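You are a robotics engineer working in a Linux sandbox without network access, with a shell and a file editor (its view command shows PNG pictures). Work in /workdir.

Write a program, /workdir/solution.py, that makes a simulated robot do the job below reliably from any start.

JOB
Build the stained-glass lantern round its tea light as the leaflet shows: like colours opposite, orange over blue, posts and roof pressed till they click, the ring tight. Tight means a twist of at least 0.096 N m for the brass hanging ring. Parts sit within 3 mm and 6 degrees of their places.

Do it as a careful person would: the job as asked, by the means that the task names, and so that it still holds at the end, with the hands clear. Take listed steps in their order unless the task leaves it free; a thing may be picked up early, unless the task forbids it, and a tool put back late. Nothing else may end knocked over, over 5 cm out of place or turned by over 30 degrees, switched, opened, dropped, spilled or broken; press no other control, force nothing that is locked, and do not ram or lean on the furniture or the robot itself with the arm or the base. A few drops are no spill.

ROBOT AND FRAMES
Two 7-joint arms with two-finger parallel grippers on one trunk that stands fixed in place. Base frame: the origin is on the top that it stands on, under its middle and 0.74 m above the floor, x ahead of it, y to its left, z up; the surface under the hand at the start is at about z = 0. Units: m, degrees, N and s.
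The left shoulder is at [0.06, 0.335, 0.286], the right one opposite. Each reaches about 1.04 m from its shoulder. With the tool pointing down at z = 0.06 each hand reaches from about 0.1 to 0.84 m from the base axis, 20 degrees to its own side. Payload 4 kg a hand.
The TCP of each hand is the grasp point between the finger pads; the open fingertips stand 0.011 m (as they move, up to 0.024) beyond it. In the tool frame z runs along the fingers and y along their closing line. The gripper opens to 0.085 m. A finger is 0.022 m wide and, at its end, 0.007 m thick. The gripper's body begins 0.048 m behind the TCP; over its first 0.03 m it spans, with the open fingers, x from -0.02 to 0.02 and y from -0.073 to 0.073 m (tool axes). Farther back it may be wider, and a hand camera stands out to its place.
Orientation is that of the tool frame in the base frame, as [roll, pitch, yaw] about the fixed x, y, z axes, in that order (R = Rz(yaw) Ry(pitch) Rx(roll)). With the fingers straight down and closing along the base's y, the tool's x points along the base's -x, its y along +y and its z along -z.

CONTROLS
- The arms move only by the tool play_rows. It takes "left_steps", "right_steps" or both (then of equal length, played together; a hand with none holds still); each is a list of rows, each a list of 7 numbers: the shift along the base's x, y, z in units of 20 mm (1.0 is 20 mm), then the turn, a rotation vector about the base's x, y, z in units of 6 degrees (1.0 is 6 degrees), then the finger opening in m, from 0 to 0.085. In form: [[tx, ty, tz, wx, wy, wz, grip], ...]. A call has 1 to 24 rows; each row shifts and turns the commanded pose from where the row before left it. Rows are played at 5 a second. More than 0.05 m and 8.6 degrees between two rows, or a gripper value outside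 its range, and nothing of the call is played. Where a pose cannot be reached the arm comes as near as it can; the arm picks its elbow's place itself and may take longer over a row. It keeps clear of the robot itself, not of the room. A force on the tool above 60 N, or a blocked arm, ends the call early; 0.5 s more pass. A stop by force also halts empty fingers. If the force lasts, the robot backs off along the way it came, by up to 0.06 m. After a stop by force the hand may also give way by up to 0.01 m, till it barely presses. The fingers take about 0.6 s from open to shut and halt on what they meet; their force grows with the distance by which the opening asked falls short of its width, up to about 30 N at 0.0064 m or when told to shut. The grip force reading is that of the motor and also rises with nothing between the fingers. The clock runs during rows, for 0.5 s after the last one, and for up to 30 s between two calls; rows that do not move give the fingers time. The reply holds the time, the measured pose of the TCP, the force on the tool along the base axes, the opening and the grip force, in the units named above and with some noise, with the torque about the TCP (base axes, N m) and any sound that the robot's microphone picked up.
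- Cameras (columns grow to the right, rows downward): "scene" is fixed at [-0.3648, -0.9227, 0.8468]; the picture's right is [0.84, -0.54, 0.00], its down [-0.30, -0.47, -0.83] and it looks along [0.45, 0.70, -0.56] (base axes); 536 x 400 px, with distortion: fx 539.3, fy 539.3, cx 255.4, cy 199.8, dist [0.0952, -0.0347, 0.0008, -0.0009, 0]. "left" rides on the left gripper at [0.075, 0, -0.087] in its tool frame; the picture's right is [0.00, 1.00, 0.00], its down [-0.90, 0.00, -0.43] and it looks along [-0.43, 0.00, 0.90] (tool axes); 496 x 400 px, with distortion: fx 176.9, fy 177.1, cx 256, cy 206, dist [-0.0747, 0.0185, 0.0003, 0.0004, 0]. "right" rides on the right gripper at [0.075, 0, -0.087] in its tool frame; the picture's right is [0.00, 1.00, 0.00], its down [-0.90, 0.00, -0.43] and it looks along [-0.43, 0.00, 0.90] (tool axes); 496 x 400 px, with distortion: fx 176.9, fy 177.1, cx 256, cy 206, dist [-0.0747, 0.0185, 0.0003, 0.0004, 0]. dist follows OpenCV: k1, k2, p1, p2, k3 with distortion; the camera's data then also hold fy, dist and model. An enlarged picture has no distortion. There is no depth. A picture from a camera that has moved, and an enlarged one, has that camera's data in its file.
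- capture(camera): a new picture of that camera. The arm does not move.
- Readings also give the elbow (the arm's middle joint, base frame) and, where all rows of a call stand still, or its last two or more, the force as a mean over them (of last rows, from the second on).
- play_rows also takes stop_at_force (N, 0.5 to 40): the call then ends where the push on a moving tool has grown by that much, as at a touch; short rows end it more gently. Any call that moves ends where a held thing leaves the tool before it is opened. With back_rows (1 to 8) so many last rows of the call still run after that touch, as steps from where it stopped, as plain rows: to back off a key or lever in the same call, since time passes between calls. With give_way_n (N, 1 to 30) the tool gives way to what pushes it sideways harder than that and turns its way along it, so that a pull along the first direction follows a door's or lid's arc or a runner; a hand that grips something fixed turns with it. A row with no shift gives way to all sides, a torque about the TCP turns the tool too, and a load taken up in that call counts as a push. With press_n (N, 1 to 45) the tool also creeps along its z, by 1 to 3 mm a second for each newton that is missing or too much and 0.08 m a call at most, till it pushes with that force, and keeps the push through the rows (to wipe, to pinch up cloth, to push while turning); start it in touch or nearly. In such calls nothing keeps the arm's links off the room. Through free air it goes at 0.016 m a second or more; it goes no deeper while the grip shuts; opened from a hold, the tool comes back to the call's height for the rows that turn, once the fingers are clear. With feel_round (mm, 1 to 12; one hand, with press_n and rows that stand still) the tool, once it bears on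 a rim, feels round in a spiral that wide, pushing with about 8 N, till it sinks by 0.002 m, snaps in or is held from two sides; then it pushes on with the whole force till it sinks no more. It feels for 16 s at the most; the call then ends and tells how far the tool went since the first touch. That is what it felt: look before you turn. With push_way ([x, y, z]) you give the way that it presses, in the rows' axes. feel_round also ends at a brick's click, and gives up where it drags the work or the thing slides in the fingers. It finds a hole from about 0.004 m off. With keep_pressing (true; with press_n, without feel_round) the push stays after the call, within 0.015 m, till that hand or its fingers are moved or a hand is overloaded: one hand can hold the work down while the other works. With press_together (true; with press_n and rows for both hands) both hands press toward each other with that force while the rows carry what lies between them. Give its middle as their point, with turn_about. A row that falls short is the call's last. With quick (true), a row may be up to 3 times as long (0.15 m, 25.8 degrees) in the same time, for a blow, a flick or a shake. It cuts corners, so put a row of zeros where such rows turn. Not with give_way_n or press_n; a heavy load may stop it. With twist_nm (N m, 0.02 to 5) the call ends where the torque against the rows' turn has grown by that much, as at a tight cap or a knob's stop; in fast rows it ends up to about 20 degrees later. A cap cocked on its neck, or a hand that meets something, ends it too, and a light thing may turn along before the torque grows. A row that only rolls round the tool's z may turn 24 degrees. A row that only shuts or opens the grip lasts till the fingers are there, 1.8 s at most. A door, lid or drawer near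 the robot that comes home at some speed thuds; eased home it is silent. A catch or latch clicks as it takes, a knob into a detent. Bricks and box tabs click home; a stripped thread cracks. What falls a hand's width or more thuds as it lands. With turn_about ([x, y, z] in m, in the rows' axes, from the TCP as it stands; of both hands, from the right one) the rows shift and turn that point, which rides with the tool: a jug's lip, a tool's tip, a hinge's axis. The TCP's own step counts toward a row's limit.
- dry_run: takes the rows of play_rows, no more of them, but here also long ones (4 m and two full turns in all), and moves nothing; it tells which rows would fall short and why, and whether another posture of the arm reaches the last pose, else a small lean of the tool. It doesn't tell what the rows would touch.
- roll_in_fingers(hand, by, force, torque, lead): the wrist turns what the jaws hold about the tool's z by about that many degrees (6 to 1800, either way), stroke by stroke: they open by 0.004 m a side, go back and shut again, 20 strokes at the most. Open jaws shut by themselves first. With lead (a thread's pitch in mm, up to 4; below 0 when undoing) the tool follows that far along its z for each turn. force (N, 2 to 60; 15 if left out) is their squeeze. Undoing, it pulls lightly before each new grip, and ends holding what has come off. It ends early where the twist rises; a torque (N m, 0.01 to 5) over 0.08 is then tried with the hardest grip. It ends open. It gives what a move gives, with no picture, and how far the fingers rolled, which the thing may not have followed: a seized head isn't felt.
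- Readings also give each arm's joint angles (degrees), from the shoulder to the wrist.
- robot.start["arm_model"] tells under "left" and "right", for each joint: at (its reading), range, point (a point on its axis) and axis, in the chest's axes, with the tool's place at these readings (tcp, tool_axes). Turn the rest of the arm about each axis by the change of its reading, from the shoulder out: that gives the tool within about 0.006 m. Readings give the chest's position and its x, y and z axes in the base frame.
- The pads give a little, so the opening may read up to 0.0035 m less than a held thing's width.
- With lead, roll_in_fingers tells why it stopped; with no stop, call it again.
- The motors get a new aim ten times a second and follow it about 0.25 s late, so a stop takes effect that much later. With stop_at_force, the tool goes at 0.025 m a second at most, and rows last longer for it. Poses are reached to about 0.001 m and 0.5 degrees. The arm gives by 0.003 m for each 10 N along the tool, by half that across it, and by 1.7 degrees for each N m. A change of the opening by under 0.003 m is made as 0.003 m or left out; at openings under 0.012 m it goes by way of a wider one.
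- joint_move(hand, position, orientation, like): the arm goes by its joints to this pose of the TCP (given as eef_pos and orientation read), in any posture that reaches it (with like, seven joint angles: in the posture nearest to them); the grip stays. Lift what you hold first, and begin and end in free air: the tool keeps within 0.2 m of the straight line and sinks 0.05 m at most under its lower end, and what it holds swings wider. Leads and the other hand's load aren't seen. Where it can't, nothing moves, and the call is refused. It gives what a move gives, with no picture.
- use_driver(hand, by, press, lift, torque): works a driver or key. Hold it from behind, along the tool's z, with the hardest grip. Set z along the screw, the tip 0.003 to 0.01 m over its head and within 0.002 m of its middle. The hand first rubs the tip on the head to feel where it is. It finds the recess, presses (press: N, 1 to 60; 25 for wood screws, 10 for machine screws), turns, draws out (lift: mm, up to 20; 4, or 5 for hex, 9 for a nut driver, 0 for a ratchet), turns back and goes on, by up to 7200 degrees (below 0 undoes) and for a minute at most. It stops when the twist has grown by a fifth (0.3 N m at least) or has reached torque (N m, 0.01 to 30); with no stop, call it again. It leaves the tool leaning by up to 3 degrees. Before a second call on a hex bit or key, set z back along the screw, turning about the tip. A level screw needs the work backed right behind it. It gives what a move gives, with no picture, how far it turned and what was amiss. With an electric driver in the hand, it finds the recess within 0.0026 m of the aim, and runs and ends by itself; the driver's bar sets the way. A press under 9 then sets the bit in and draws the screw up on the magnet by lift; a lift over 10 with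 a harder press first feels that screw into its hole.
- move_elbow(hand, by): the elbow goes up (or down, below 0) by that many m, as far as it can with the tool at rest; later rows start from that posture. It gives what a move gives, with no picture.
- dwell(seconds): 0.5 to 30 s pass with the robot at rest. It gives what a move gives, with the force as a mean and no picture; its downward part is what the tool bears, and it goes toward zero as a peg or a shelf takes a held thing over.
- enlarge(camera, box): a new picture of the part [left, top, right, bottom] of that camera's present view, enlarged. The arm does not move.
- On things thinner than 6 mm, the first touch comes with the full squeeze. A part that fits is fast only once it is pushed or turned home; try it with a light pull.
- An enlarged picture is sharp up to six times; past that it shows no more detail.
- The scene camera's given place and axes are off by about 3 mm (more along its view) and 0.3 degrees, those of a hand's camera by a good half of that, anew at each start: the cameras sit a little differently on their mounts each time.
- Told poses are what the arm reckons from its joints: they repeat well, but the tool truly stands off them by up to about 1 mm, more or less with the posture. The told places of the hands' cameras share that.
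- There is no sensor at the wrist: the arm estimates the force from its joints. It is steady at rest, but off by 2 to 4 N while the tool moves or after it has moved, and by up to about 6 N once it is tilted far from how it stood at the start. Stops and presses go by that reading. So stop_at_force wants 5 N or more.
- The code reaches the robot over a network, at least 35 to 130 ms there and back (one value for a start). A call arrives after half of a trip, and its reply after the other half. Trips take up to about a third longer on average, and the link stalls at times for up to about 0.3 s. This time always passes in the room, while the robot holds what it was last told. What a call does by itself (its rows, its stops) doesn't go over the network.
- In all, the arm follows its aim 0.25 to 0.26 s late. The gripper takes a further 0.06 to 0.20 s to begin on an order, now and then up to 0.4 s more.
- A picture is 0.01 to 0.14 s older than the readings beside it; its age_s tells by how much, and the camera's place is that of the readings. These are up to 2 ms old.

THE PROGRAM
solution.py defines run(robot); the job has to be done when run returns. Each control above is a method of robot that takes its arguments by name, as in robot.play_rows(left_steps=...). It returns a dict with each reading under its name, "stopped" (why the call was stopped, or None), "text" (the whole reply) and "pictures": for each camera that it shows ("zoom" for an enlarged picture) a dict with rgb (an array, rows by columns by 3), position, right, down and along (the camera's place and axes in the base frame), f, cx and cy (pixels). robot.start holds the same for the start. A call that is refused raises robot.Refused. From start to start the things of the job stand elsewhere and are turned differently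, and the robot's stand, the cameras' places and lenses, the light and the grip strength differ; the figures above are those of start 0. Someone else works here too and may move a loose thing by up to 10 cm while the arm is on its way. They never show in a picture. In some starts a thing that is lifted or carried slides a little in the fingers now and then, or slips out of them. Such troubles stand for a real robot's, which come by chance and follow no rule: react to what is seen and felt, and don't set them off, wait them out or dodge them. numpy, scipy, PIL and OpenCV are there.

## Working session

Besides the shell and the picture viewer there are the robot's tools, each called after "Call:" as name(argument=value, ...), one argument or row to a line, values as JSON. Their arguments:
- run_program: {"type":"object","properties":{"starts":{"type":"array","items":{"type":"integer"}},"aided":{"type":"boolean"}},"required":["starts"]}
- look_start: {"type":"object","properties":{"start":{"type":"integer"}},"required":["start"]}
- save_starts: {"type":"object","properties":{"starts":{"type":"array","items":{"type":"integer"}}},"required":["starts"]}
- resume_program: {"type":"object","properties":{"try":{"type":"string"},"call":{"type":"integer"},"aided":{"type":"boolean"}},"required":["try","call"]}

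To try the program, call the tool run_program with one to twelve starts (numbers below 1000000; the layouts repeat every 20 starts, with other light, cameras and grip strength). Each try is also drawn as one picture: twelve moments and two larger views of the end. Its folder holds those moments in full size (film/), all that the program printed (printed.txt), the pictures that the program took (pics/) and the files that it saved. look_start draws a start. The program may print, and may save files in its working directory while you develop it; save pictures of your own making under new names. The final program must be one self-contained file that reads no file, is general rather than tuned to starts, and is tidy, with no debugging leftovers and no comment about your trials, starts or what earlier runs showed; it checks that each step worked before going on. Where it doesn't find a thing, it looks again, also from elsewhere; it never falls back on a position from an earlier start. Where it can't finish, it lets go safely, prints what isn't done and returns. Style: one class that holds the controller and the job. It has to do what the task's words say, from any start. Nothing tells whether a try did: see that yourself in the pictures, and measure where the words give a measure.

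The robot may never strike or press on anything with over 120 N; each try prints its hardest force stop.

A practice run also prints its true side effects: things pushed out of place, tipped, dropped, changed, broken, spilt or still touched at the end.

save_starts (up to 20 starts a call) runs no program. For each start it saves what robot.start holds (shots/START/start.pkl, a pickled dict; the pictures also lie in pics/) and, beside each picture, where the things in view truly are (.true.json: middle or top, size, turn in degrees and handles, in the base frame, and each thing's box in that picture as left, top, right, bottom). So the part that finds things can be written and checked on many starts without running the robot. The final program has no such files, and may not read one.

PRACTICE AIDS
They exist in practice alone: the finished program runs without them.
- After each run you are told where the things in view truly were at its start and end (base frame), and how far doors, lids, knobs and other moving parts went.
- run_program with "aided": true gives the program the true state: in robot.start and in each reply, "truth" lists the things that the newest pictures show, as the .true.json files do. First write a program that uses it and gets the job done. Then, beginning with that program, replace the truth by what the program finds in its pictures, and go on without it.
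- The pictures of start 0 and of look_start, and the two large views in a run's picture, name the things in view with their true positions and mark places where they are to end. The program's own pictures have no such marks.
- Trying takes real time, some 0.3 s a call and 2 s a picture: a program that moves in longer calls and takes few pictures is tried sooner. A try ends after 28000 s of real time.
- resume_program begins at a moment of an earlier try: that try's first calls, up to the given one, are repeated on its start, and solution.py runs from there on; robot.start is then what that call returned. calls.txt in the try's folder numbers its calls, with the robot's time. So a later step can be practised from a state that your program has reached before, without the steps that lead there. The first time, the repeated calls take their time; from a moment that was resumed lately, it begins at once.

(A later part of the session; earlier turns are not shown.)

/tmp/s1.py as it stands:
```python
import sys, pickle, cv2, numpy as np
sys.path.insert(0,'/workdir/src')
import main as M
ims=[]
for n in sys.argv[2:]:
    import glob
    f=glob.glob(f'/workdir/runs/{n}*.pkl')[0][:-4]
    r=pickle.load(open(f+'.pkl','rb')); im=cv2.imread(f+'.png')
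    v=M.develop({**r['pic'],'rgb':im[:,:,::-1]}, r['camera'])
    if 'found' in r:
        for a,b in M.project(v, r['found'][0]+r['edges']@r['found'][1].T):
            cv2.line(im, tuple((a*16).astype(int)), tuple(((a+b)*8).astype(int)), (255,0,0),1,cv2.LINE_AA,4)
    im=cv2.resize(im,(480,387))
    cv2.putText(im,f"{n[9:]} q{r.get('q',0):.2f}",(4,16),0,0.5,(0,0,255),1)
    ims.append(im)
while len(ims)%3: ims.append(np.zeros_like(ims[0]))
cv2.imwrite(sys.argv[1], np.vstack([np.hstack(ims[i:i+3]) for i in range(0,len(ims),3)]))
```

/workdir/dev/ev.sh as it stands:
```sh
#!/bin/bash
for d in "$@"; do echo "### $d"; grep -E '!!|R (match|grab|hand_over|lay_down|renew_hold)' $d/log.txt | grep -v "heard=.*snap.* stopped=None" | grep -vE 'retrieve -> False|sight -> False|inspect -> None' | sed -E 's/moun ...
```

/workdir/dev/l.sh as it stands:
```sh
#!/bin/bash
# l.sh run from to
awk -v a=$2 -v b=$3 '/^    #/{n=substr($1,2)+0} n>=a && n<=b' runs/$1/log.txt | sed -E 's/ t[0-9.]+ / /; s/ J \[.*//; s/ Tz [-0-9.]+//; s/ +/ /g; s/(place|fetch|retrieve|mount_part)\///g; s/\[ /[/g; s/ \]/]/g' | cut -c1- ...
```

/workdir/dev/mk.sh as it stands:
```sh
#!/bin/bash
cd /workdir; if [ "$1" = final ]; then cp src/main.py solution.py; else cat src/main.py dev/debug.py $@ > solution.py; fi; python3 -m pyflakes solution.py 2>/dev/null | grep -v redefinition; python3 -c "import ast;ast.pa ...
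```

Call:
run_program(
  starts=[706,707,708,709,710,711],
)

```text
start 706: the program ran to its end; ended at 843 s after 317 calls; force stops 0; side effects: none; picture: runs/043_start706/film.png
truly, at the start (base frame, m): white tea light middle [0.32, 0.2, 0.023], turned -90.0 degrees; tall blue pane middle [0.213, 0.065, 0.045], turned 0.0 degrees; grey glazing bar middle [0.213, 0.245, 0.028], turned 0.0 degrees; short orange pane middle [0.213, -0.165, 0.035], turned 0.0 degrees; tall blue pane middle [0.213, 0.11, 0.045], turned 0.0 degrees; grey glazing bar middle [0.213, 0.285, 0.028], turned 0.0 degrees; short orange pane middle [0.213, -0.21, 0.035], turned 0.0 degrees; tall green pane middle [0.213, 0.155, 0.045], turned 0.0 degrees; grey glazing bar middle [0.213, 0.325, 0.028], turned 0.0 degrees; short red pane middle [0.213, -0.255, 0.035], turned 0.0 degrees; tall green pane middle [0.213, 0.2, 0.045], turned 0.0 degrees; grey glazing bar middle [0.213, 0.365, 0.028], turned 0.0 degrees; short red pane middle [0.213, -0.3, 0.035], turned 0.0 degrees; grooved lantern post middle [0.273, -0.365, 0.073], turned -90.0 degrees; grooved lantern post middle [0.273, -0.425, 0.073], turned -90.0 degrees; grooved lantern post middle [0.217, -0.365, 0.073], turned -90.0 degrees
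truly, at the end (base frame, m): white tea light middle [0.313, 0.196, 0.023], turned -87.0 degrees; tall blue pane middle [0.213, 0.065, 0.045], turned 0.0 degrees; grey glazing bar middle [0.213, 0.245, 0.028], turned 0.0 degrees; short orange pane middle [0.213, -0.165, 0.035], turned 0.0 degrees; tall blue pane middle [0.213, 0.11, 0.045], turned 0.0 degrees; grey glazing bar middle [0.213, 0.285, 0.028], turned 0.0 degrees; short orange pane middle [0.213, -0.21, 0.035], turned 0.0 degrees; tall green pane middle [0.213, 0.155, 0.045], turned 0.0 degrees; grey glazing bar middle [0.213, 0.325, 0.028], turned 0.0 degrees; short red pane middle [0.213, -0.255, 0.035], turned 0.0 degrees; tall green pane middle [0.213, 0.2, 0.045], turned 0.0 degrees; grey glazing bar middle [0.213, 0.365, 0.028], turned 0.0 degrees; short red pane middle [0.213, -0.3, 0.035], turned 0.0 degrees; grooved lantern post middle [0.273, -0.365, 0.073], turned -90.0 degrees; grooved lantern post middle [0.273, -0.425, 0.073], turned -90.0 degrees; grooved lantern post middle [0.217, -0.365, 0.073], turned -90.0 degrees
nd and picked up')
RuntimeError: no ring could be found and picked up

start 707: the program ran to its end; ended at 507 s after 236 calls; force stops 0; side effects: none; picture: runs/043_start707/film.png
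truly, at the start (base frame, m): white tea light middle [0.32, 0.2, 0.023], turned -90.0 degrees; tall blue pane middle [0.213, 0.065, 0.045], turned 0.0 degrees; grey glazing bar middle [0.213, 0.245, 0.028], turned 0.0 degrees; short orange pane middle [0.213, -0.165, 0.035], turned 0.0 degrees; tall blue pane middle [0.213, 0.11, 0.045], turned 0.0 degrees; grey glazing bar middle [0.213, 0.285, 0.028], turned 0.0 degrees; short orange pane middle [0.213, -0.21, 0.035], turned 0.0 degrees; tall green pane middle [0.213, 0.155, 0.045], turned 0.0 degrees; grey glazing bar middle [0.213, 0.325, 0.028], turned 0.0 degrees; short red pane middle [0.213, -0.255, 0.035], turned 0.0 degrees; tall green pane middle [0.213, 0.2, 0.045], turned 0.0 degrees; grey glazing bar middle [0.213, 0.365, 0.028], turned 0.0 degrees; short red pane middle [0.213, -0.3, 0.035], turned 0.0 degrees; grooved lantern post middle [0.273, -0.365, 0.073], turned -90.0 degrees; grooved lantern post middle [0.273, -0.425, 0.073], turned -90.0 degrees; grooved lantern post middle [0.217, -0.365, 0.073], turned -90.0 degrees
truly, at the end (base frame, m): white tea light middle [0.32, 0.2, 0.023], turned -90.0 degrees; tall blue pane middle [0.213, 0.065, 0.045], turned 0.0 degrees; grey glazing bar middle [0.213, 0.245, 0.028], turned 0.0 degrees; short orange pane middle [0.213, -0.165, 0.035], turned 0.0 degrees; tall blue pane middle [0.213, 0.11, 0.045], turned 0.0 degrees; grey glazing bar middle [0.213, 0.285, 0.028], turned 0.0 degrees; short orange pane middle [0.213, -0.21, 0.035], turned 0.0 degrees; tall green pane middle [0.213, 0.155, 0.045], turned 0.0 degrees; grey glazing bar middle [0.213, 0.325, 0.028], turned 0.0 degrees; short red pane middle [0.213, -0.255, 0.035], turned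 0.0 degrees; tall green pane middle [0.213, 0.2, 0.045], turned 0.0 degrees; grey glazing bar middle [0.213, 0.365, 0.028], turned 0.0 degrees; short red pane middle [0.213, -0.3, 0.035], turned 0.0 degrees; grooved lantern post middle [0.273, -0.365, 0.073], turned -90.0 degrees; grooved lantern post middle [0.273, -0.425, 0.073], turned -90.0 degrees; grooved lantern post middle [0.217, -0.365, 0.073], turned -90.0 degrees
cycle 0 ok left 58 calls; gap 20.8 q 0.44
cycle 1 ok left 108 calls; gap 20.8 q 0.48

start 708: the program ran to its end; ended at 361 s after 168 calls; force stops 0; side effects: none; picture: runs/043_start708/film.png
truly, at the start (base frame, m): white tea light middle [0.32, 0.2, 0.023], turned -90.0 degrees; tall blue pane middle [0.213, 0.065, 0.045], turned 0.0 degrees; grey glazing bar middle [0.213, 0.245, 0.028], turned 0.0 degrees; short orange pane middle [0.213, -0.165, 0.035], turned 0.0 degrees; tall blue pane middle [0.213, 0.11, 0.045], turned 0.0 degrees; grey glazing bar middle [0.213, 0.285, 0.028], turned 0.0 degrees; short orange pane middle [0.213, -0.21, 0.035], turned 0.0 degrees; tall green pane middle [0.213, 0.155, 0.045], turned 0.0 degrees; grey glazing bar middle [0.213, 0.325, 0.028], turned 0.0 degrees; short red pane middle [0.213, -0.255, 0.035], turned 0.0 degrees; tall green pane middle [0.213, 0.2, 0.045], turned 0.0 degrees; grey glazing bar middle [0.213, 0.365, 0.028], turned 0.0 degrees; short red pane middle [0.213, -0.3, 0.035], turned 0.0 degrees; grooved lantern post middle [0.273, -0.365, 0.073], turned -90.0 degrees; grooved lantern post middle [0.273, -0.425, 0.073], turned -90.0 degrees; grooved lantern post middle [0.217, -0.365, 0.073], turned -90.0 degrees
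truly, at the end (base frame, m): white tea light middle [0.32, 0.2, 0.023], turned -90.0 degrees; tall blue pane middle [0.213, 0.065, 0.045], turned 0.0 degrees; grey glazing bar middle [0.213, 0.245, 0.028], turned 0.0 degrees; short orange pane middle [0.213, -0.165, 0.035], turned 0.0 degrees; tall blue pane middle [0.213, 0.11, 0.045], turned 0.0 degrees; grey glazing bar middle [0.213, 0.285, 0.028], turned 0.0 degrees; short orange pane middle [0.213, -0.21, 0.035], turned 0.0 degrees; tall green pane middle [0.213, 0.155, 0.045], turned 0.0 degrees; grey glazing bar middle [0.213, 0.325, 0.028], turned 0.0 degrees; short red pane middle [0.213, -0.255, 0.035], turned 0.0 degrees; tall green pane middle [0.213, 0.2, 0.045], turned 0.0 degrees; grey glazing bar middle [0.213, 0.365, 0.028], turned 0.0 degrees; short red pane middle [0.213, -0.3, 0.035], turned 0.0 degrees; grooved lantern post middle [0.273, -0.365, 0.073], turned -90.0 degrees; grooved lantern post middle [0.273, -0.425, 0.073], turned -90.0 degrees; grooved lantern post middle [0.217, -0.365, 0.073], turned -90.0 degrees
cycle 0 ok left 90 calls; gap 21.2 q 0.47
cycle 1 ok left 17 calls; gap 20.8 q 0.4

start 709: the program ran to its end; ended at 419 s after 194 calls; force stops 0; side effects: none; picture: runs/043_start709/film.png
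truly, at the start (base frame, m): white tea light middle [0.32, 0.2, 0.023], turned -90.0 degrees; tall blue pane middle [0.213, 0.065, 0.045], turned 0.0 degrees; grey glazing bar middle [0.213, 0.245, 0.028], turned 0.0 degrees; short orange pane middle [0.213, -0.165, 0.035], turned 0.0 degrees; tall blue pane middle [0.213, 0.11, 0.045], turned 0.0 degrees; grey glazing bar middle [0.213, 0.285, 0.028], turned 0.0 degrees; short orange pane middle [0.213, -0.21, 0.035], turned 0.0 degrees; tall green pane middle [0.213, 0.155, 0.045], turned 0.0 degrees; grey glazing bar middle [0.213, 0.325, 0.028], turned 0.0 degrees; short red pane middle [0.213, -0.255, 0.035], turned 0.0 degrees; tall green pane middle [0.213, 0.2, 0.045], turned 0.0 degrees; grey glazing bar middle [0.213, 0.365, 0.028], turned 0.0 degrees; short red pane middle [0.213, -0.3, 0.035], turned 0.0 degrees; grooved lantern post middle [0.273, -0.365, 0.073], turned -90.0 degrees; grooved lantern post middle [0.273, -0.425, 0.073], turned -90.0 degrees; grooved lantern post middle [0.217, -0.365, 0.073], turned -90.0 degrees
truly, at the end (base frame, m): white tea light middle [0.32, 0.2, 0.023], turned -90.0 degrees; tall blue pane middle [0.213, 0.065, 0.045], turned 0.0 degrees; grey glazing bar middle [0.213, 0.245, 0.028], turned 0.0 degrees; short orange pane middle [0.213, -0.165, 0.035], turned 0.0 degrees; tall blue pane middle [0.213, 0.11, 0.045], turned 0.0 degrees; grey glazing bar middle [0.213, 0.285, 0.028], turned 0.0 degrees; short orange pane middle [0.213, -0.21, 0.035], turned 0.0 degrees; tall green pane middle [0.213, 0.155, 0.045], turned 0.0 degrees; grey glazing bar middle [0.213, 0.325, 0.028], turned 0.0 degrees; short red pane middle [0.213, -0.255, 0.035], turned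 0.0 degrees; tall green pane middle [0.213, 0.2, 0.045], turned 0.0 degrees; grey glazing bar middle [0.213, 0.365, 0.028], turned 0.0 degrees; short red pane middle [0.213, -0.3, 0.035], turned 0.0 degrees; grooved lantern post middle [0.273, -0.365, 0.073], turned -90.0 degrees; grooved lantern post middle [0.273, -0.425, 0.073], turned -90.0 degrees; grooved lantern post middle [0.217, -0.365, 0.073], turned -90.0 degrees
cycle 0 ok left 73 calls; gap 20.6 q 0.45
cycle 1 ok left 60 calls; gap 20.6 q 0.4

start 710: the program ran to its end; ended at 494 s after 230 calls; force stops 0; side effects: none; picture: runs/043_start710/film.png
truly, at the start (base frame, m): white tea light middle [0.32, 0.2, 0.023], turned -90.0 degrees; tall blue pane middle [0.213, 0.065, 0.045], turned 0.0 degrees; grey glazing bar middle [0.213, 0.245, 0.028], turned 0.0 degrees; short orange pane middle [0.213, -0.165, 0.035], turned 0.0 degrees; tall blue pane middle [0.213, 0.11, 0.045], turned 0.0 degrees; grey glazing bar middle [0.213, 0.285, 0.028], turned 0.0 degrees; short orange pane middle [0.213, -0.21, 0.035], turned 0.0 degrees; tall green pane middle [0.213, 0.155, 0.045], turned 0.0 degrees; grey glazing bar middle [0.213, 0.325, 0.028], turned 0.0 degrees; short red pane middle [0.213, -0.255, 0.035], turned 0.0 degrees; tall green pane middle [0.213, 0.2, 0.045], turned 0.0 degrees; grey glazing bar middle [0.213, 0.365, 0.028], turned 0.0 degrees; short red pane middle [0.213, -0.3, 0.035], turned 0.0 degrees; grooved lantern post middle [0.273, -0.365, 0.073], turned -90.0 degrees; grooved lantern post middle [0.273, -0.425, 0.073], turned -90.0 degrees; grooved lantern post middle [0.217, -0.365, 0.073], turned -90.0 degrees
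truly, at the end (base frame, m): white tea light middle [0.32, 0.2, 0.023], turned -90.0 degrees; tall blue pane middle [0.213, 0.065, 0.045], turned 0.0 degrees; grey glazing bar middle [0.213, 0.245, 0.028], turned 0.0 degrees; short orange pane middle [0.213, -0.165, 0.035], turned 0.0 degrees; tall blue pane middle [0.213, 0.11, 0.045], turned 0.0 degrees; grey glazing bar middle [0.213, 0.285, 0.028], turned 0.0 degrees; short orange pane middle [0.213, -0.21, 0.035], turned 0.0 degrees; tall green pane middle [0.213, 0.155, 0.045], turned 0.0 degrees; grey glazing bar middle [0.213, 0.325, 0.028], turned 0.0 degrees; short red pane middle [0.213, -0.255, 0.035], turned 0.0 degrees; tall green pane middle [0.213, 0.2, 0.045], turned 0.0 degrees; grey glazing bar middle [0.213, 0.365, 0.028], turned 0.0 degrees; short red pane middle [0.213, -0.3, 0.035], turned 0.0 degrees; grooved lantern post middle [0.273, -0.365, 0.073], turned -90.0 degrees; grooved lantern post middle [0.273, -0.425, 0.073], turned -90.0 degrees; grooved lantern post middle [0.217, -0.365, 0.073], turned -90.0 degrees
cycle 0 ok left 59 calls; gap 20.9 q 0.48
cycle 1 ok left 110 calls; gap 20.9 q 0.45

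start 711: the program ran to its end; ended at 464 s after 207 calls; force stops 0; side effects: none; picture: runs/043_start711/film.png
truly, at the start (base frame, m): white tea light middle [0.32, 0.2, 0.023], turned -90.0 degrees; tall blue pane middle [0.213, 0.065, 0.045], turned 0.0 degrees; grey glazing bar middle [0.213, 0.245, 0.028], turned 0.0 degrees; short orange pane middle [0.213, -0.165, 0.035], turned 0.0 degrees; tall blue pane middle [0.213, 0.11, 0.045], turned 0.0 degrees; grey glazing bar middle [0.213, 0.285, 0.028], turned 0.0 degrees; short orange pane middle [0.213, -0.21, 0.035], turned 0.0 degrees; tall green pane middle [0.213, 0.155, 0.045], turned 0.0 degrees; grey glazing bar middle [0.213, 0.325, 0.028], turned 0.0 degrees; short red pane middle [0.213, -0.255, 0.035], turned 0.0 degrees; tall green pane middle [0.213, 0.2, 0.045], turned 0.0 degrees; grey glazing bar middle [0.213, 0.365, 0.028], turned 0.0 degrees; short red pane middle [0.213, -0.3, 0.035], turned 0.0 degrees; grooved lantern post middle [0.273, -0.365, 0.073], turned -90.0 degrees; grooved lantern post middle [0.273, -0.425, 0.073], turned -90.0 degrees; grooved lantern post middle [0.217, -0.365, 0.073], turned -90.0 degrees
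truly, at the end (base frame, m): white tea light middle [0.32, 0.2, 0.023], turned -90.0 degrees; tall blue pane middle [0.213, 0.065, 0.045], turned 0.0 degrees; grey glazing bar middle [0.213, 0.245, 0.028], turned 0.0 degrees; short orange pane middle [0.213, -0.165, 0.035], turned 0.0 degrees; tall blue pane middle [0.213, 0.11, 0.045], turned 0.0 degrees; grey glazing bar middle [0.213, 0.285, 0.028], turned 0.0 degrees; short orange pane middle [0.213, -0.21, 0.035], turned 0.0 degrees; tall green pane middle [0.213, 0.155, 0.045], turned 0.0 degrees; grey glazing bar middle [0.213, 0.325, 0.028], turned 0.0 degrees; short red pane middle [0.213, -0.255, 0.035], turned 0.0 degrees; tall green pane middle [0.213, 0.2, 0.045], turned 0.0 degrees; grey glazing bar middle [0.213, 0.365, 0.028], turned 0.0 degrees; short red pane middle [0.213, -0.3, 0.035], turned 0.0 degrees; grooved lantern post middle [0.273, -0.365, 0.073], turned -90.0 degrees; grooved lantern post middle [0.273, -0.425, 0.073], turned -90.0 degrees; grooved lantern post middle [0.217, -0.365, 0.073], turned -90.0 degrees
cycle 0 ok left 74 calls; gap 20.7 q 0.46
cycle 1 ok left 74 calls; gap 20.7 q 0.45
```

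```bash
cd /workdir; W=150 dev/ev.sh runs/043_start706 | grep -v "None axis None" | head -50; W=130 dev/ev.sh runs/043_start7{07,08,09,10,11} | grep -v "None axis None" | grep -v "!! #.* hand_over"
```

```text
### runs/043_start706
 !! #46 t78.8 step 18 clicks=5 stopped=stopped in row 16 (left hand): the arm was blocked (forearm on something outside)
 !! DROP cycle 0 #48 at [309.79 265.35 104.13] yaw 11
 R match ring p018_18_find_fallen_ring q [0.3, 0.47, 0.44] -> [327.34 242.69 25.1 ] axis [0.95 0.31 0. ]
 R grab -> None: cost -0.8 left at [309.75 236.95 25.1 ] z [ 0. -0. -1.] w 21 proper True
 R grab -> None: cost -0.8 left at [309.75 236.95 25.1 ] z [ 0. -0. -1.] w 21 proper True
 R grab -> None: cost -0.8 left at [309.75 236.95 25.1 ] z [ 0. -0. -1.] w 21 proper True
 !! #83 t178.6 step 18 fetch/retrieve/grab_somehow/grab/set_grip clicks=5 stopped=stopped in row 1 (left hand): the held thing left the tool
 R grab -> False: cost 2.4 left at [309.75 236.95 25.1 ] z [-0.48 -0.16 -0.87] w 21 proper False
 R match ring p024_18_find_fallen_ring q [0.31, 0.5, 0.39] -> [324.4 231.14 25.1 ] axis [ 0.95 -0.33 0. ]
 R grab -> None: cost -0.9 left at [306.9 237.16 25.1 ] z [ 0. -0. -1.] w 21 proper True
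 R grab -> None: cost -0.9 left at [306.9 237.16 25.1 ] z [ 0. -0. -1.] w 21 proper True
 R grab -> None: cost -0.9 left at [306.9 237.16 25.1 ] z [ 0. -0. -1.] w 21 proper True
 R grab -> None: cost 2.4 left at [306.9 237.16 25.1 ] z [-0.47 0.16 -0.87] w 21 proper False
 R match ring p029_18_find_fallen_ring q [0.36, 0.36, 0.4] -> [324.85 228.24 25.1 ] axis [0.99 0.14 0. ]
 R grab -> None: cost -0.8 left at [306.52 225.73 25.1 ] z [ 0. -0. -1.] w 21 proper True
 R grab -> None: cost -0.8 left at [306.52 225.73 25.1 ] z [ 0. -0. -1.] w 21 proper True
 R grab -> None: cost -0.8 left at [306.52 225.73 25.1 ] z [ 0. -0. -1.] w 21 proper True
 R grab -> None: cost 2.4 left at [306.52 225.73 25.1 ] z [-0.5 -0.07 -0.87] w 21 proper False
 R match ring p042_18_find_fallen_ring q [0.32, 0.45, 0.48] -> [326.32 225.67 25.1 ] axis [1. 0.09 0. ]
 R grab -> None: cost -0.8 left at [307.88 224.1 25.1 ] z [ 0. -0. -1.] w 21 proper True
 R grab -> None: cost 2.4 left at [307.88 224.1 25.1 ] z [-0.5 -0.04 -0.87] w 21 proper False
 R grab -> None: cost -0.8 left at [307.88 224.1 25.1 ] z [ 0. -0. -1.] w 21 proper True
 R grab -> None: cost 2.4 left at [307.88 224.1 25.1 ] z [-0.5 -0.04 -0.87] w 21 proper False
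 R match ring p047_18_find_fallen_ring q [0.34, 0.51, 0.5] -> [327.65 226.77 25.1 ] axis [ 0.95 -0.32 0. ]
 R grab -> None: cost -0.9 left at [310.13 232.7 25.1 ] z [ 0. -0. -1.] w 21 proper True
 R grab -> None: cost 2.4 left at [310.13 232.7 25.1 ] z [-0.47 0.16 -0.87] w 21 proper False
 R grab -> None: cost -0.9 left at [310.13 232.7 25.1 ] z [ 0. -0. -1.] w 21 proper True
 R grab -> None: cost 2.4 left at [310.13 232.7 25.1 ] z [-0.47 0.16 -0.87] w 21 proper False
 R match ring p052_18_find_fallen_ring q [0.33, 0.49, 0.45] -> [327.88 226.9 25.1 ] axis [ 0.96 -0.28 0. ]
 R grab -> None: cost 3.4 left at [310.14 232.14 25.1 ] z [-0.68 0.2 -0.71] w 21 proper False
 R grab -> None: cost 3.4 left at [310.14 232.14 25.1 ] z [-0.68 0.2 -0.71] w 21 proper False
 R grab -> None: cost 3.4 left at [310.14 232.14 25.1 ] z [-0.68 0.2 -0.71] w 21 proper False
 R grab -> None: cost -0.9 left at [310.14 232.14 25.1 ] z [ 0. -0. -1.] w 21 proper True
 R match ring p060_18_find_fallen_ring q [0.34, 0.5, 0.44] -> [327.96 227.18 25.1 ] axis [ 0.96 -0.28 0. ]
 R grab -> None: cost 3.4 left at [310.22 232.43 25.1 ] z [-0.68 0.2 -0.71] w 21 proper False
 R grab -> None: cost -0.9 left at [310.22 232.43 25.1 ] z [ 0. -0. -1.] w 21 proper True
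 R grab -> None: cost 3.4 left at [310.22 232.43 25.1 ] z [-0.68 0.2 -0.71] w 21 proper False
 R grab -> None: cost -0.9 left at [310.22 232.43 25.1 ] z [ 0. -0. -1.] w 21 proper True
### runs/043_start707
 !! DROP cycle 0 #58 at [301.24 321.71 101.13] yaw 47
 R match ring p022_18_find_fallen_ring q [0.5, 0.44, 0.44] -> [289.89 338.08 22.01] axis [ 0.69 0.66 -0.31]
 R grab -> True: cost -0.6 left at [277.19 325.91 27.72] z [-0.22 -0.21 -0.95] w 21 proper True
 R hand_over -> False #100 t 199.6
 !! DROP cycle 1 #120 at [326. 140. 124.17] yaw 26
 R match ring p035_18_find_fallen_ring q [0.31, 0.47, 0.44] -> [339.55 121.49 25.1 ] axis [0.83 0.56 0. ]
 R grab -> True: cost -0.9 right at [324.23 111.12 25.1 ] z [ 0. -0. -1.] w 21 proper True
 R hand_over -> False #160 t 329.3
 !! #173 step 18 close_on -> False
 !! #175 step 18 pick -> False
 R lay_down -> [308. 240. 26.7] #234 t 499.8
### runs/043_start708
 !! DROP cycle 0 #48 at [320.86 320.81 107.95] yaw 23
 R match ring p025_18_find_fallen_ring q [0.32, 0.41, 0.52] -> [314.82 342.46 25.3 ] axis [0.96 0.27 0. ]
 R grab -> True: cost 1.5 left at [296.99 337.54 25.3 ] z [-0.25 -0.07 -0.97] w 21 proper False
 R lay_down -> [326. 110. 26.9] #94 t 205.1
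 R match ring p026_18_find_fallen_ring q [0.5, 0.37, 0.35] -> [347.75 106.63 22.21] axis [ 0.95 -0. -0.31]
 R grab -> True: cost -0.7 left at [330.16 106.71 27.92] z [-0.31 0. -0.95] w 21 proper True
 R hand_over -> False #122 t 270.8
 !! #139 t301.8 step 18 travel clicks=5 stopped=stopped in row 5 (left hand): the held thing left the tool
 !! DROP cycle 1 #141 at [327.84 338.96 95.95] yaw -2
 !! #159 t335.1 step 18 withdraw/lay_down/travel heard=thud clicks=5 stopped=stopped in row 6 (left hand): the held thing left the
 R lay_down -> [308. 240. 26.9] #166 t 355.1
### runs/043_start709
 !! DROP cycle 0 #49 at [307.81 318.31 90.28] yaw -17
 R match ring p018_18_find_fallen_ring q [0.34, 0.5, 0.5] -> [325.68 340.03 25.5 ] axis [ 0.89 -0.45 0. ]
 R grab -> True: cost 1.5 left at [309.14 348.31 25.5 ] z [-0.23 0.12 -0.97] w 21 proper False
 R lay_down -> [326. 100. 27.1] #78 t 161.3
 R match ring p019_18_find_fallen_ring q [0.47, 0.32, 0.37] -> [302.27 103.64 22.41] axis [-0.95 -0.04 -0.31]
 R grab -> True: cost -0.7 left at [319.84 104.41 28.12] z [ 0.31 0.01 -0.95] w 21 proper True
 R hand_over -> False #106 t 223.2
 !! DROP cycle 1 #126 at [310.31 281.24 94.86] yaw 32
 R match ring p033_18_find_fallen_ring q [0.29, 0.46, 0.44] -> [324.36 263.32 25.5 ] axis [0.77 0.64 0. ]
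 R grab -> True: cost -0.7 left at [310.12 251.52 25.5 ] z [ 0. -0. -1.] w 21 proper True
 R hand_over -> False #170 t 367.6
 R lay_down -> [350. 80. 27.1] #192 t 413.5
### runs/043_start710
 !! DROP cycle 0 #49 at [306.85 292.31 118.42] yaw -36
 R match ring p019_18_find_fallen_ring q [0.48, 0.38, 0.36] -> [299.05 273.61 22.31] axis [ 0.78 -0.55 -0.31]
 R grab -> True: cost -0.8 left at [284.66 283.73 28.02] z [-0.25 0.18 -0.95] w 21 proper True
 R hand_over -> False #92 t 181.3
 !! DROP cycle 1 #112 at [326. 140. 120.66] yaw 40
 R match ring p033_18_find_fallen_ring q [0.31, 0.46, 0.42] -> [343.07 127.08 25.4 ] axis [0.7 0.72 0. ]
 R grab -> True: cost -0.9 right at [330.18 113.81 25.4 ] z [ 0. 0. -1.] w 21 proper True
 R hand_over -> False #156 t 322.6
 !! #169 step 18 close_on -> False
 !! #171 step 18 pick -> False
 R lay_down -> [302. 240. 27.] #228 t 487.7
### runs/043_start711
 !! DROP cycle 0 #47 at [312.87 329.58 114.87] yaw 66
 R match ring p018_18_find_fallen_ring q [0.31, 0.49, 0.44] -> [334.86 323.47 25.4 ] axis [0.28 0.96 0. ]
 R grab -> True: cost 0.5 left at [329.67 305.71 25.4 ] z [ 0. 0. -1.] w 21 proper False
 R lay_down -> [326. 100. 27.] #74 t 156.2
 R match ring p019_18_find_fallen_ring q [0.33, 0.48, 0.41] -> [344.36 99.76 25.4 ] axis [1. 0.02 0. ]
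 R grab -> True: cost -0.8 right at [325.86 99.37 25.4 ] z [ 0. -0. -1.] w 21 proper True
 R hand_over -> False #104 t 227.8
 !! DROP cycle 1 #125 at [320.13 304.1 121.08] yaw 69
 R match ring p032_18_find_fallen_ring q [0.31, 0.5, 0.44] -> [340.78 300.96 25.4 ] axis [0.28 0.96 0. ]
 R grab -> True: cost 0.5 left at [335.67 283.18 25.4 ] z [ 0. 0. -1.] w 21 proper False
 R lay_down -> [326. 100. 27.] #152 t 341.1
 R match ring p033_18_find_fallen_ring q [0.36, 0.49, 0.43] -> [345.33 100.14 25.4 ] axis [1. 0.01 0. ]
 R grab -> True: cost -0.8 right at [326.84 99.88 25.4 ] z [ 0. -0. -1.] w 21 proper True
 R hand_over -> False #182 t 410.3
 R lay_down -> [326. 140. 27.] #205 t 458.1
```

```bash
cd /workdir; W=140 dev/l.sh 043_start707 156 176 | grep -v "^ R"; ls runs/043_start707 | grep png | sed -n 36,48p | tr '\n' ' '; python3 /tmp/s1.py /tmp/a3.png 043_start706/p018 043_start707/p036 043_start707/p037 043_start707/p038 043_start707/p041 043_start707/p042
```

```text
 #156 hand_over/take_up l n6 tcp [331.5 31. 280.7] foot [332.25 -0.81 248.41] rot [-43.69 13.43 32.65] F[-0.9, -1.2, -2.9] op 4.4
 #157 hand_over/set_down/travel l n15 tcp [301.5 239.2 82.3] foot [302.17 239.29 36.97] rot [0.2 0.12 -0.1] F[1.0, -0.2, -0.1] op 4.4
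 #158 hand_over/set_down l n15 tcp [301.8 239.2 56.8] foot [302.39 239.21 11.47] rot [0.1 0.22 -0.] F[-0.1, -1.8, 1.9] op 4.4
 #159 hand_over/let_go/set_grip l n1 tcp [301.8 239.2 56.8] F[0.2, -1.8, 0.9] op 22.0
 #160 hand_over/let_go l n4 tcp [301.3 239.2 88.8] F[0.9, -0.3, -1.4] op 22.0
 !! #160 step 18 hand_over -> False
 !! #160 step 18 retrieve -> False
 #161 survey/travel l n14 tcp [300.8 149.7 312.7] F[0.7, -0.8, 0.3] op 30.0
 #163 survey/use/park l n8 tcp [360.4 320.1 310.1] F[-0.1, -2.5, -1.2] op 30.0
 #164 survey/travel r n8 tcp [301.8 -150.4 307.] F[0.6, -1.6, -0.2] op 29.6
 #166 find/use/park r n8 tcp [359.7 -320.2 310.5] F[-1.0, 1.0, 0.0] op 29.6
 #167 find/inspect/travel l n7 tcp [299. 238.8 239.4] F[1.0, 0.6, 0.2] op 44.8
 M p041_18_inspect q=0.45 at [298.11 238.32 14.7] yaw -0.7 change [-1.13 0.14 0. 0. 0. -27.15]
 #169 find/inspect l n24 tcp [298.9 238.8 119.3] F[-0.1, -0.4, 2.0] op 44.8
 #170 find/inspect l n6 tcp [298.7 238.9 94.9] F[1.1, -1.0, -0.6] op 44.8
 M p042_18_inspect q=0.51 at [298.19 239. 14.7] yaw -0.1 change [0.07 0.69 0. 0. 0. 0.51]
 #172 pick/close_on l n1 tcp [299. 239. 95.] F[1.0, -0.7, 0.4] op 44.8
 #173 pick/close_on l n10 tcp [298.4 239.2 52.6] F[-0.3, -1.4, 4.3] op 45.2
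 !! #173 step 18 close_on -> False
 #174 pick/let_go/set_grip l n1 tcp [298.4 239.1 52.6] F[-0.3, -1.4, 4.2] op 45.2
 #175 pick/let_go l n6 tcp [298.5 239.3 100.1] F[0.0, 0.1, -0.1] op 44.8
 !! #175 step 18 pick -> False
 #176 find_fallen/use/park l n13 tcp [360.4 319.8 309.4] F[0.3, -1.7, -0.1] op 44.8
p035_18_find_fallen_ring.png p036_18_inspect.png p037_18_inspect.png p038_18_check_hold.png p039_18_survey.png p040_18_survey.png p041_18_inspect.png p042_18_inspect.png p043_18_find_fallen_ring.png p044_18_find_fallen_ring.png p045_18_find_fallen_ring.png p046_18_survey.png p047_18_survey.png 
```

View /tmp/a3.png

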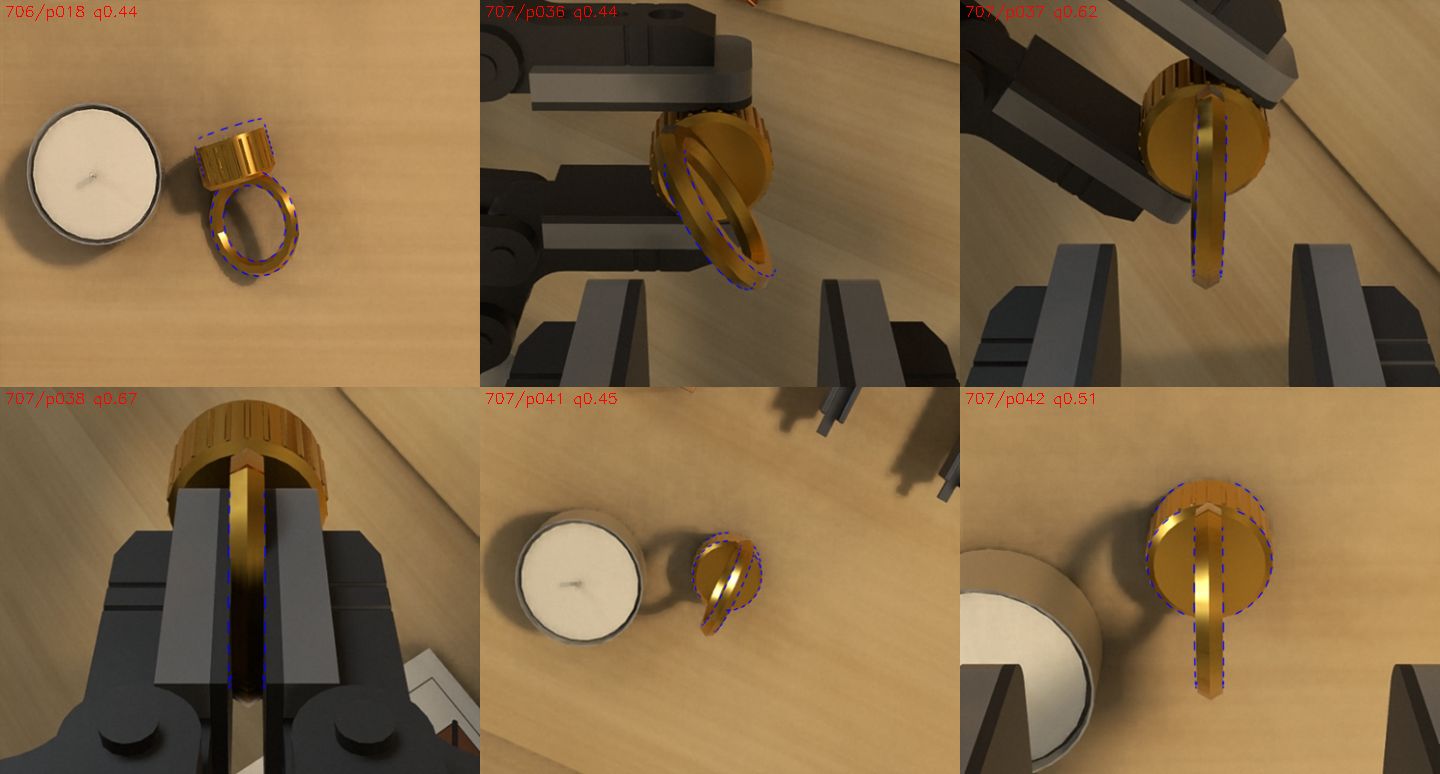

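```bash
cd /workdir; awk 'length>120{print FILENAME": "FNR": "length}' src/main.py; diff src/main_v13.py src/main.py | grep '^>' ; dev/mk.sh final; cp src/main.py src/main_v14.py; md5sum solution.py; grep -nE "open\(|truth|pickle|start[0-9]" solution.py
```

```text
> RING_BODY = boxes(((10.4, 10.4, 20.5), 0))
> RING = Part('ring', 'yellow', (20, 45), (16, 32), 14, 180, 0, 41, RING_EDGES, (0, 5), 0, 45, 21,
>             160.3, 158.7, RING_BODY)
> LOOP = RING._replace(edges=LOOP_EDGES, tips=(0, 21), opening=22, held=4.2)
> def fallen_ring(dip, roll):
>     """The outline and the middle of a ring that lies along x, with its loop dipping and rolled by so much."""
>     foot = np.array([-NUT_HEIGHT, 0, 10.4 + 0.18 * dip]), spin('y', 90 + dip) @ spin('z', 90)
>     loop = joined(arc(15, 0, -60, 240, 20), arc(10.9, 0, count=16)) @ spin('xz', (90, roll)).T + (0, 0, 26.5)
>     nut = joined(arc(10.4, 0, 20, 160, 6), repeated(lines(((10.4, 0, 0), (10.4, 0, NUT_HEIGHT))), 2))
>     return foot[0] + joined(loop, nut) @ foot[1].T, compose(foot, upright(0, 0, RING.top / 2))
> 
> 
> # A fallen ring rests on its nut and on the tip or either side of its loop.
> FALLEN_RINGS = fallen_ring(18, 0), fallen_ring(0, 34), fallen_ring(0, -34)
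> 
> 
>     return {POST.name: 25, RING.name: 2}.get(part.name, part.top / 2)
>     for axis, flip in product([0] if part is RING else np.flatnonzero((half < 40) & (abs(frame[2]) < 0.72)), (1, -1)):
>         if part is RING:
>             offsets = [(side_height(part) - part.top / 2) * UP]
>         if part is RING:
>             return self.find_fallen_ring(spot)
>     def find_fallen_ring(self, spot):
>         """The pose of the middle of a ring that lies near the spot, from one view; None if there is none."""
>         place = np.array([np.clip(spot[0][0], 190, 340), spot[0][1], self.ceiling + 110])
>         self.travel(self.camera_at(place, pointing_down(0, 10)))
>         spot = at_height(spot, self.board)
>         view = self.close_up(oblong(50, 50, 0), spot, 15)
>         rough = search(view, FALLEN_RINGS[0][0], spot, {ALONG: 16, ACROSS: 16, YAW: 180})
>         fits = [(*fit(view, edges, rough, {ALONG: 4, ACROSS: 4, YAW: 20}), middle) for edges, middle in FALLEN_RINGS]
>         pose, clarity, middle = max(fits, key=lambda found: found[1])
>         return compose(pose, middle) if clarity > CLEAR else None
> 
>     def lay_down(self, across=True):
>         spot = self.clear_spot(), pointing_down(90 * SIDES[self.hand] * (across and not on_edge), 0)
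>     def set_down(self, part, yaw):
>         """Lowers a part that is held as planned till it stands on a clear spot."""
>         spot = upright(*self.clear_spot(), yaw)
>         self.travel(compose(spot, grip_on(part, HOVER)))
>         self.move(compose(spot, grip_on(part, -6)), step=2, trim=0, stop_at_force=7)
> 
>             self.set_down(leaning, heading(pose))
>         top = self.ceiling - 17 - self.lantern[0][2]
>         return (hull[:, 2] > np.where(abs(hull[:, :2]).max(1) < 56, top, 5)).all()
>         """Holds the part by its ends up to the other hand, which takes it as it would from its rack.
> 
>         The ring is passed on by its loop, so it is only stood up, to be picked up afresh."""
>         if part is LOOP:
>             self.set_down(part, 0)
>             self.let_go(part)
>         elif part is not BAR:
>         return part is not LOOP
>                 return bool(grasp) and self.hand_over(LOOP if part is RING else part)
>             pose = self.find_fallen(part, self.lay_down(across=part is not RING))
e7a0bfe4ec683f1c00e49e9635243450  solution.py
604:    def catch_open(self):
1218:            return not self.catch_open()
1253:            if self.catch_open():
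1310:            if not self.holding() or part is ROOF and self.catch_open():
1343:        if self.catch_open():
```

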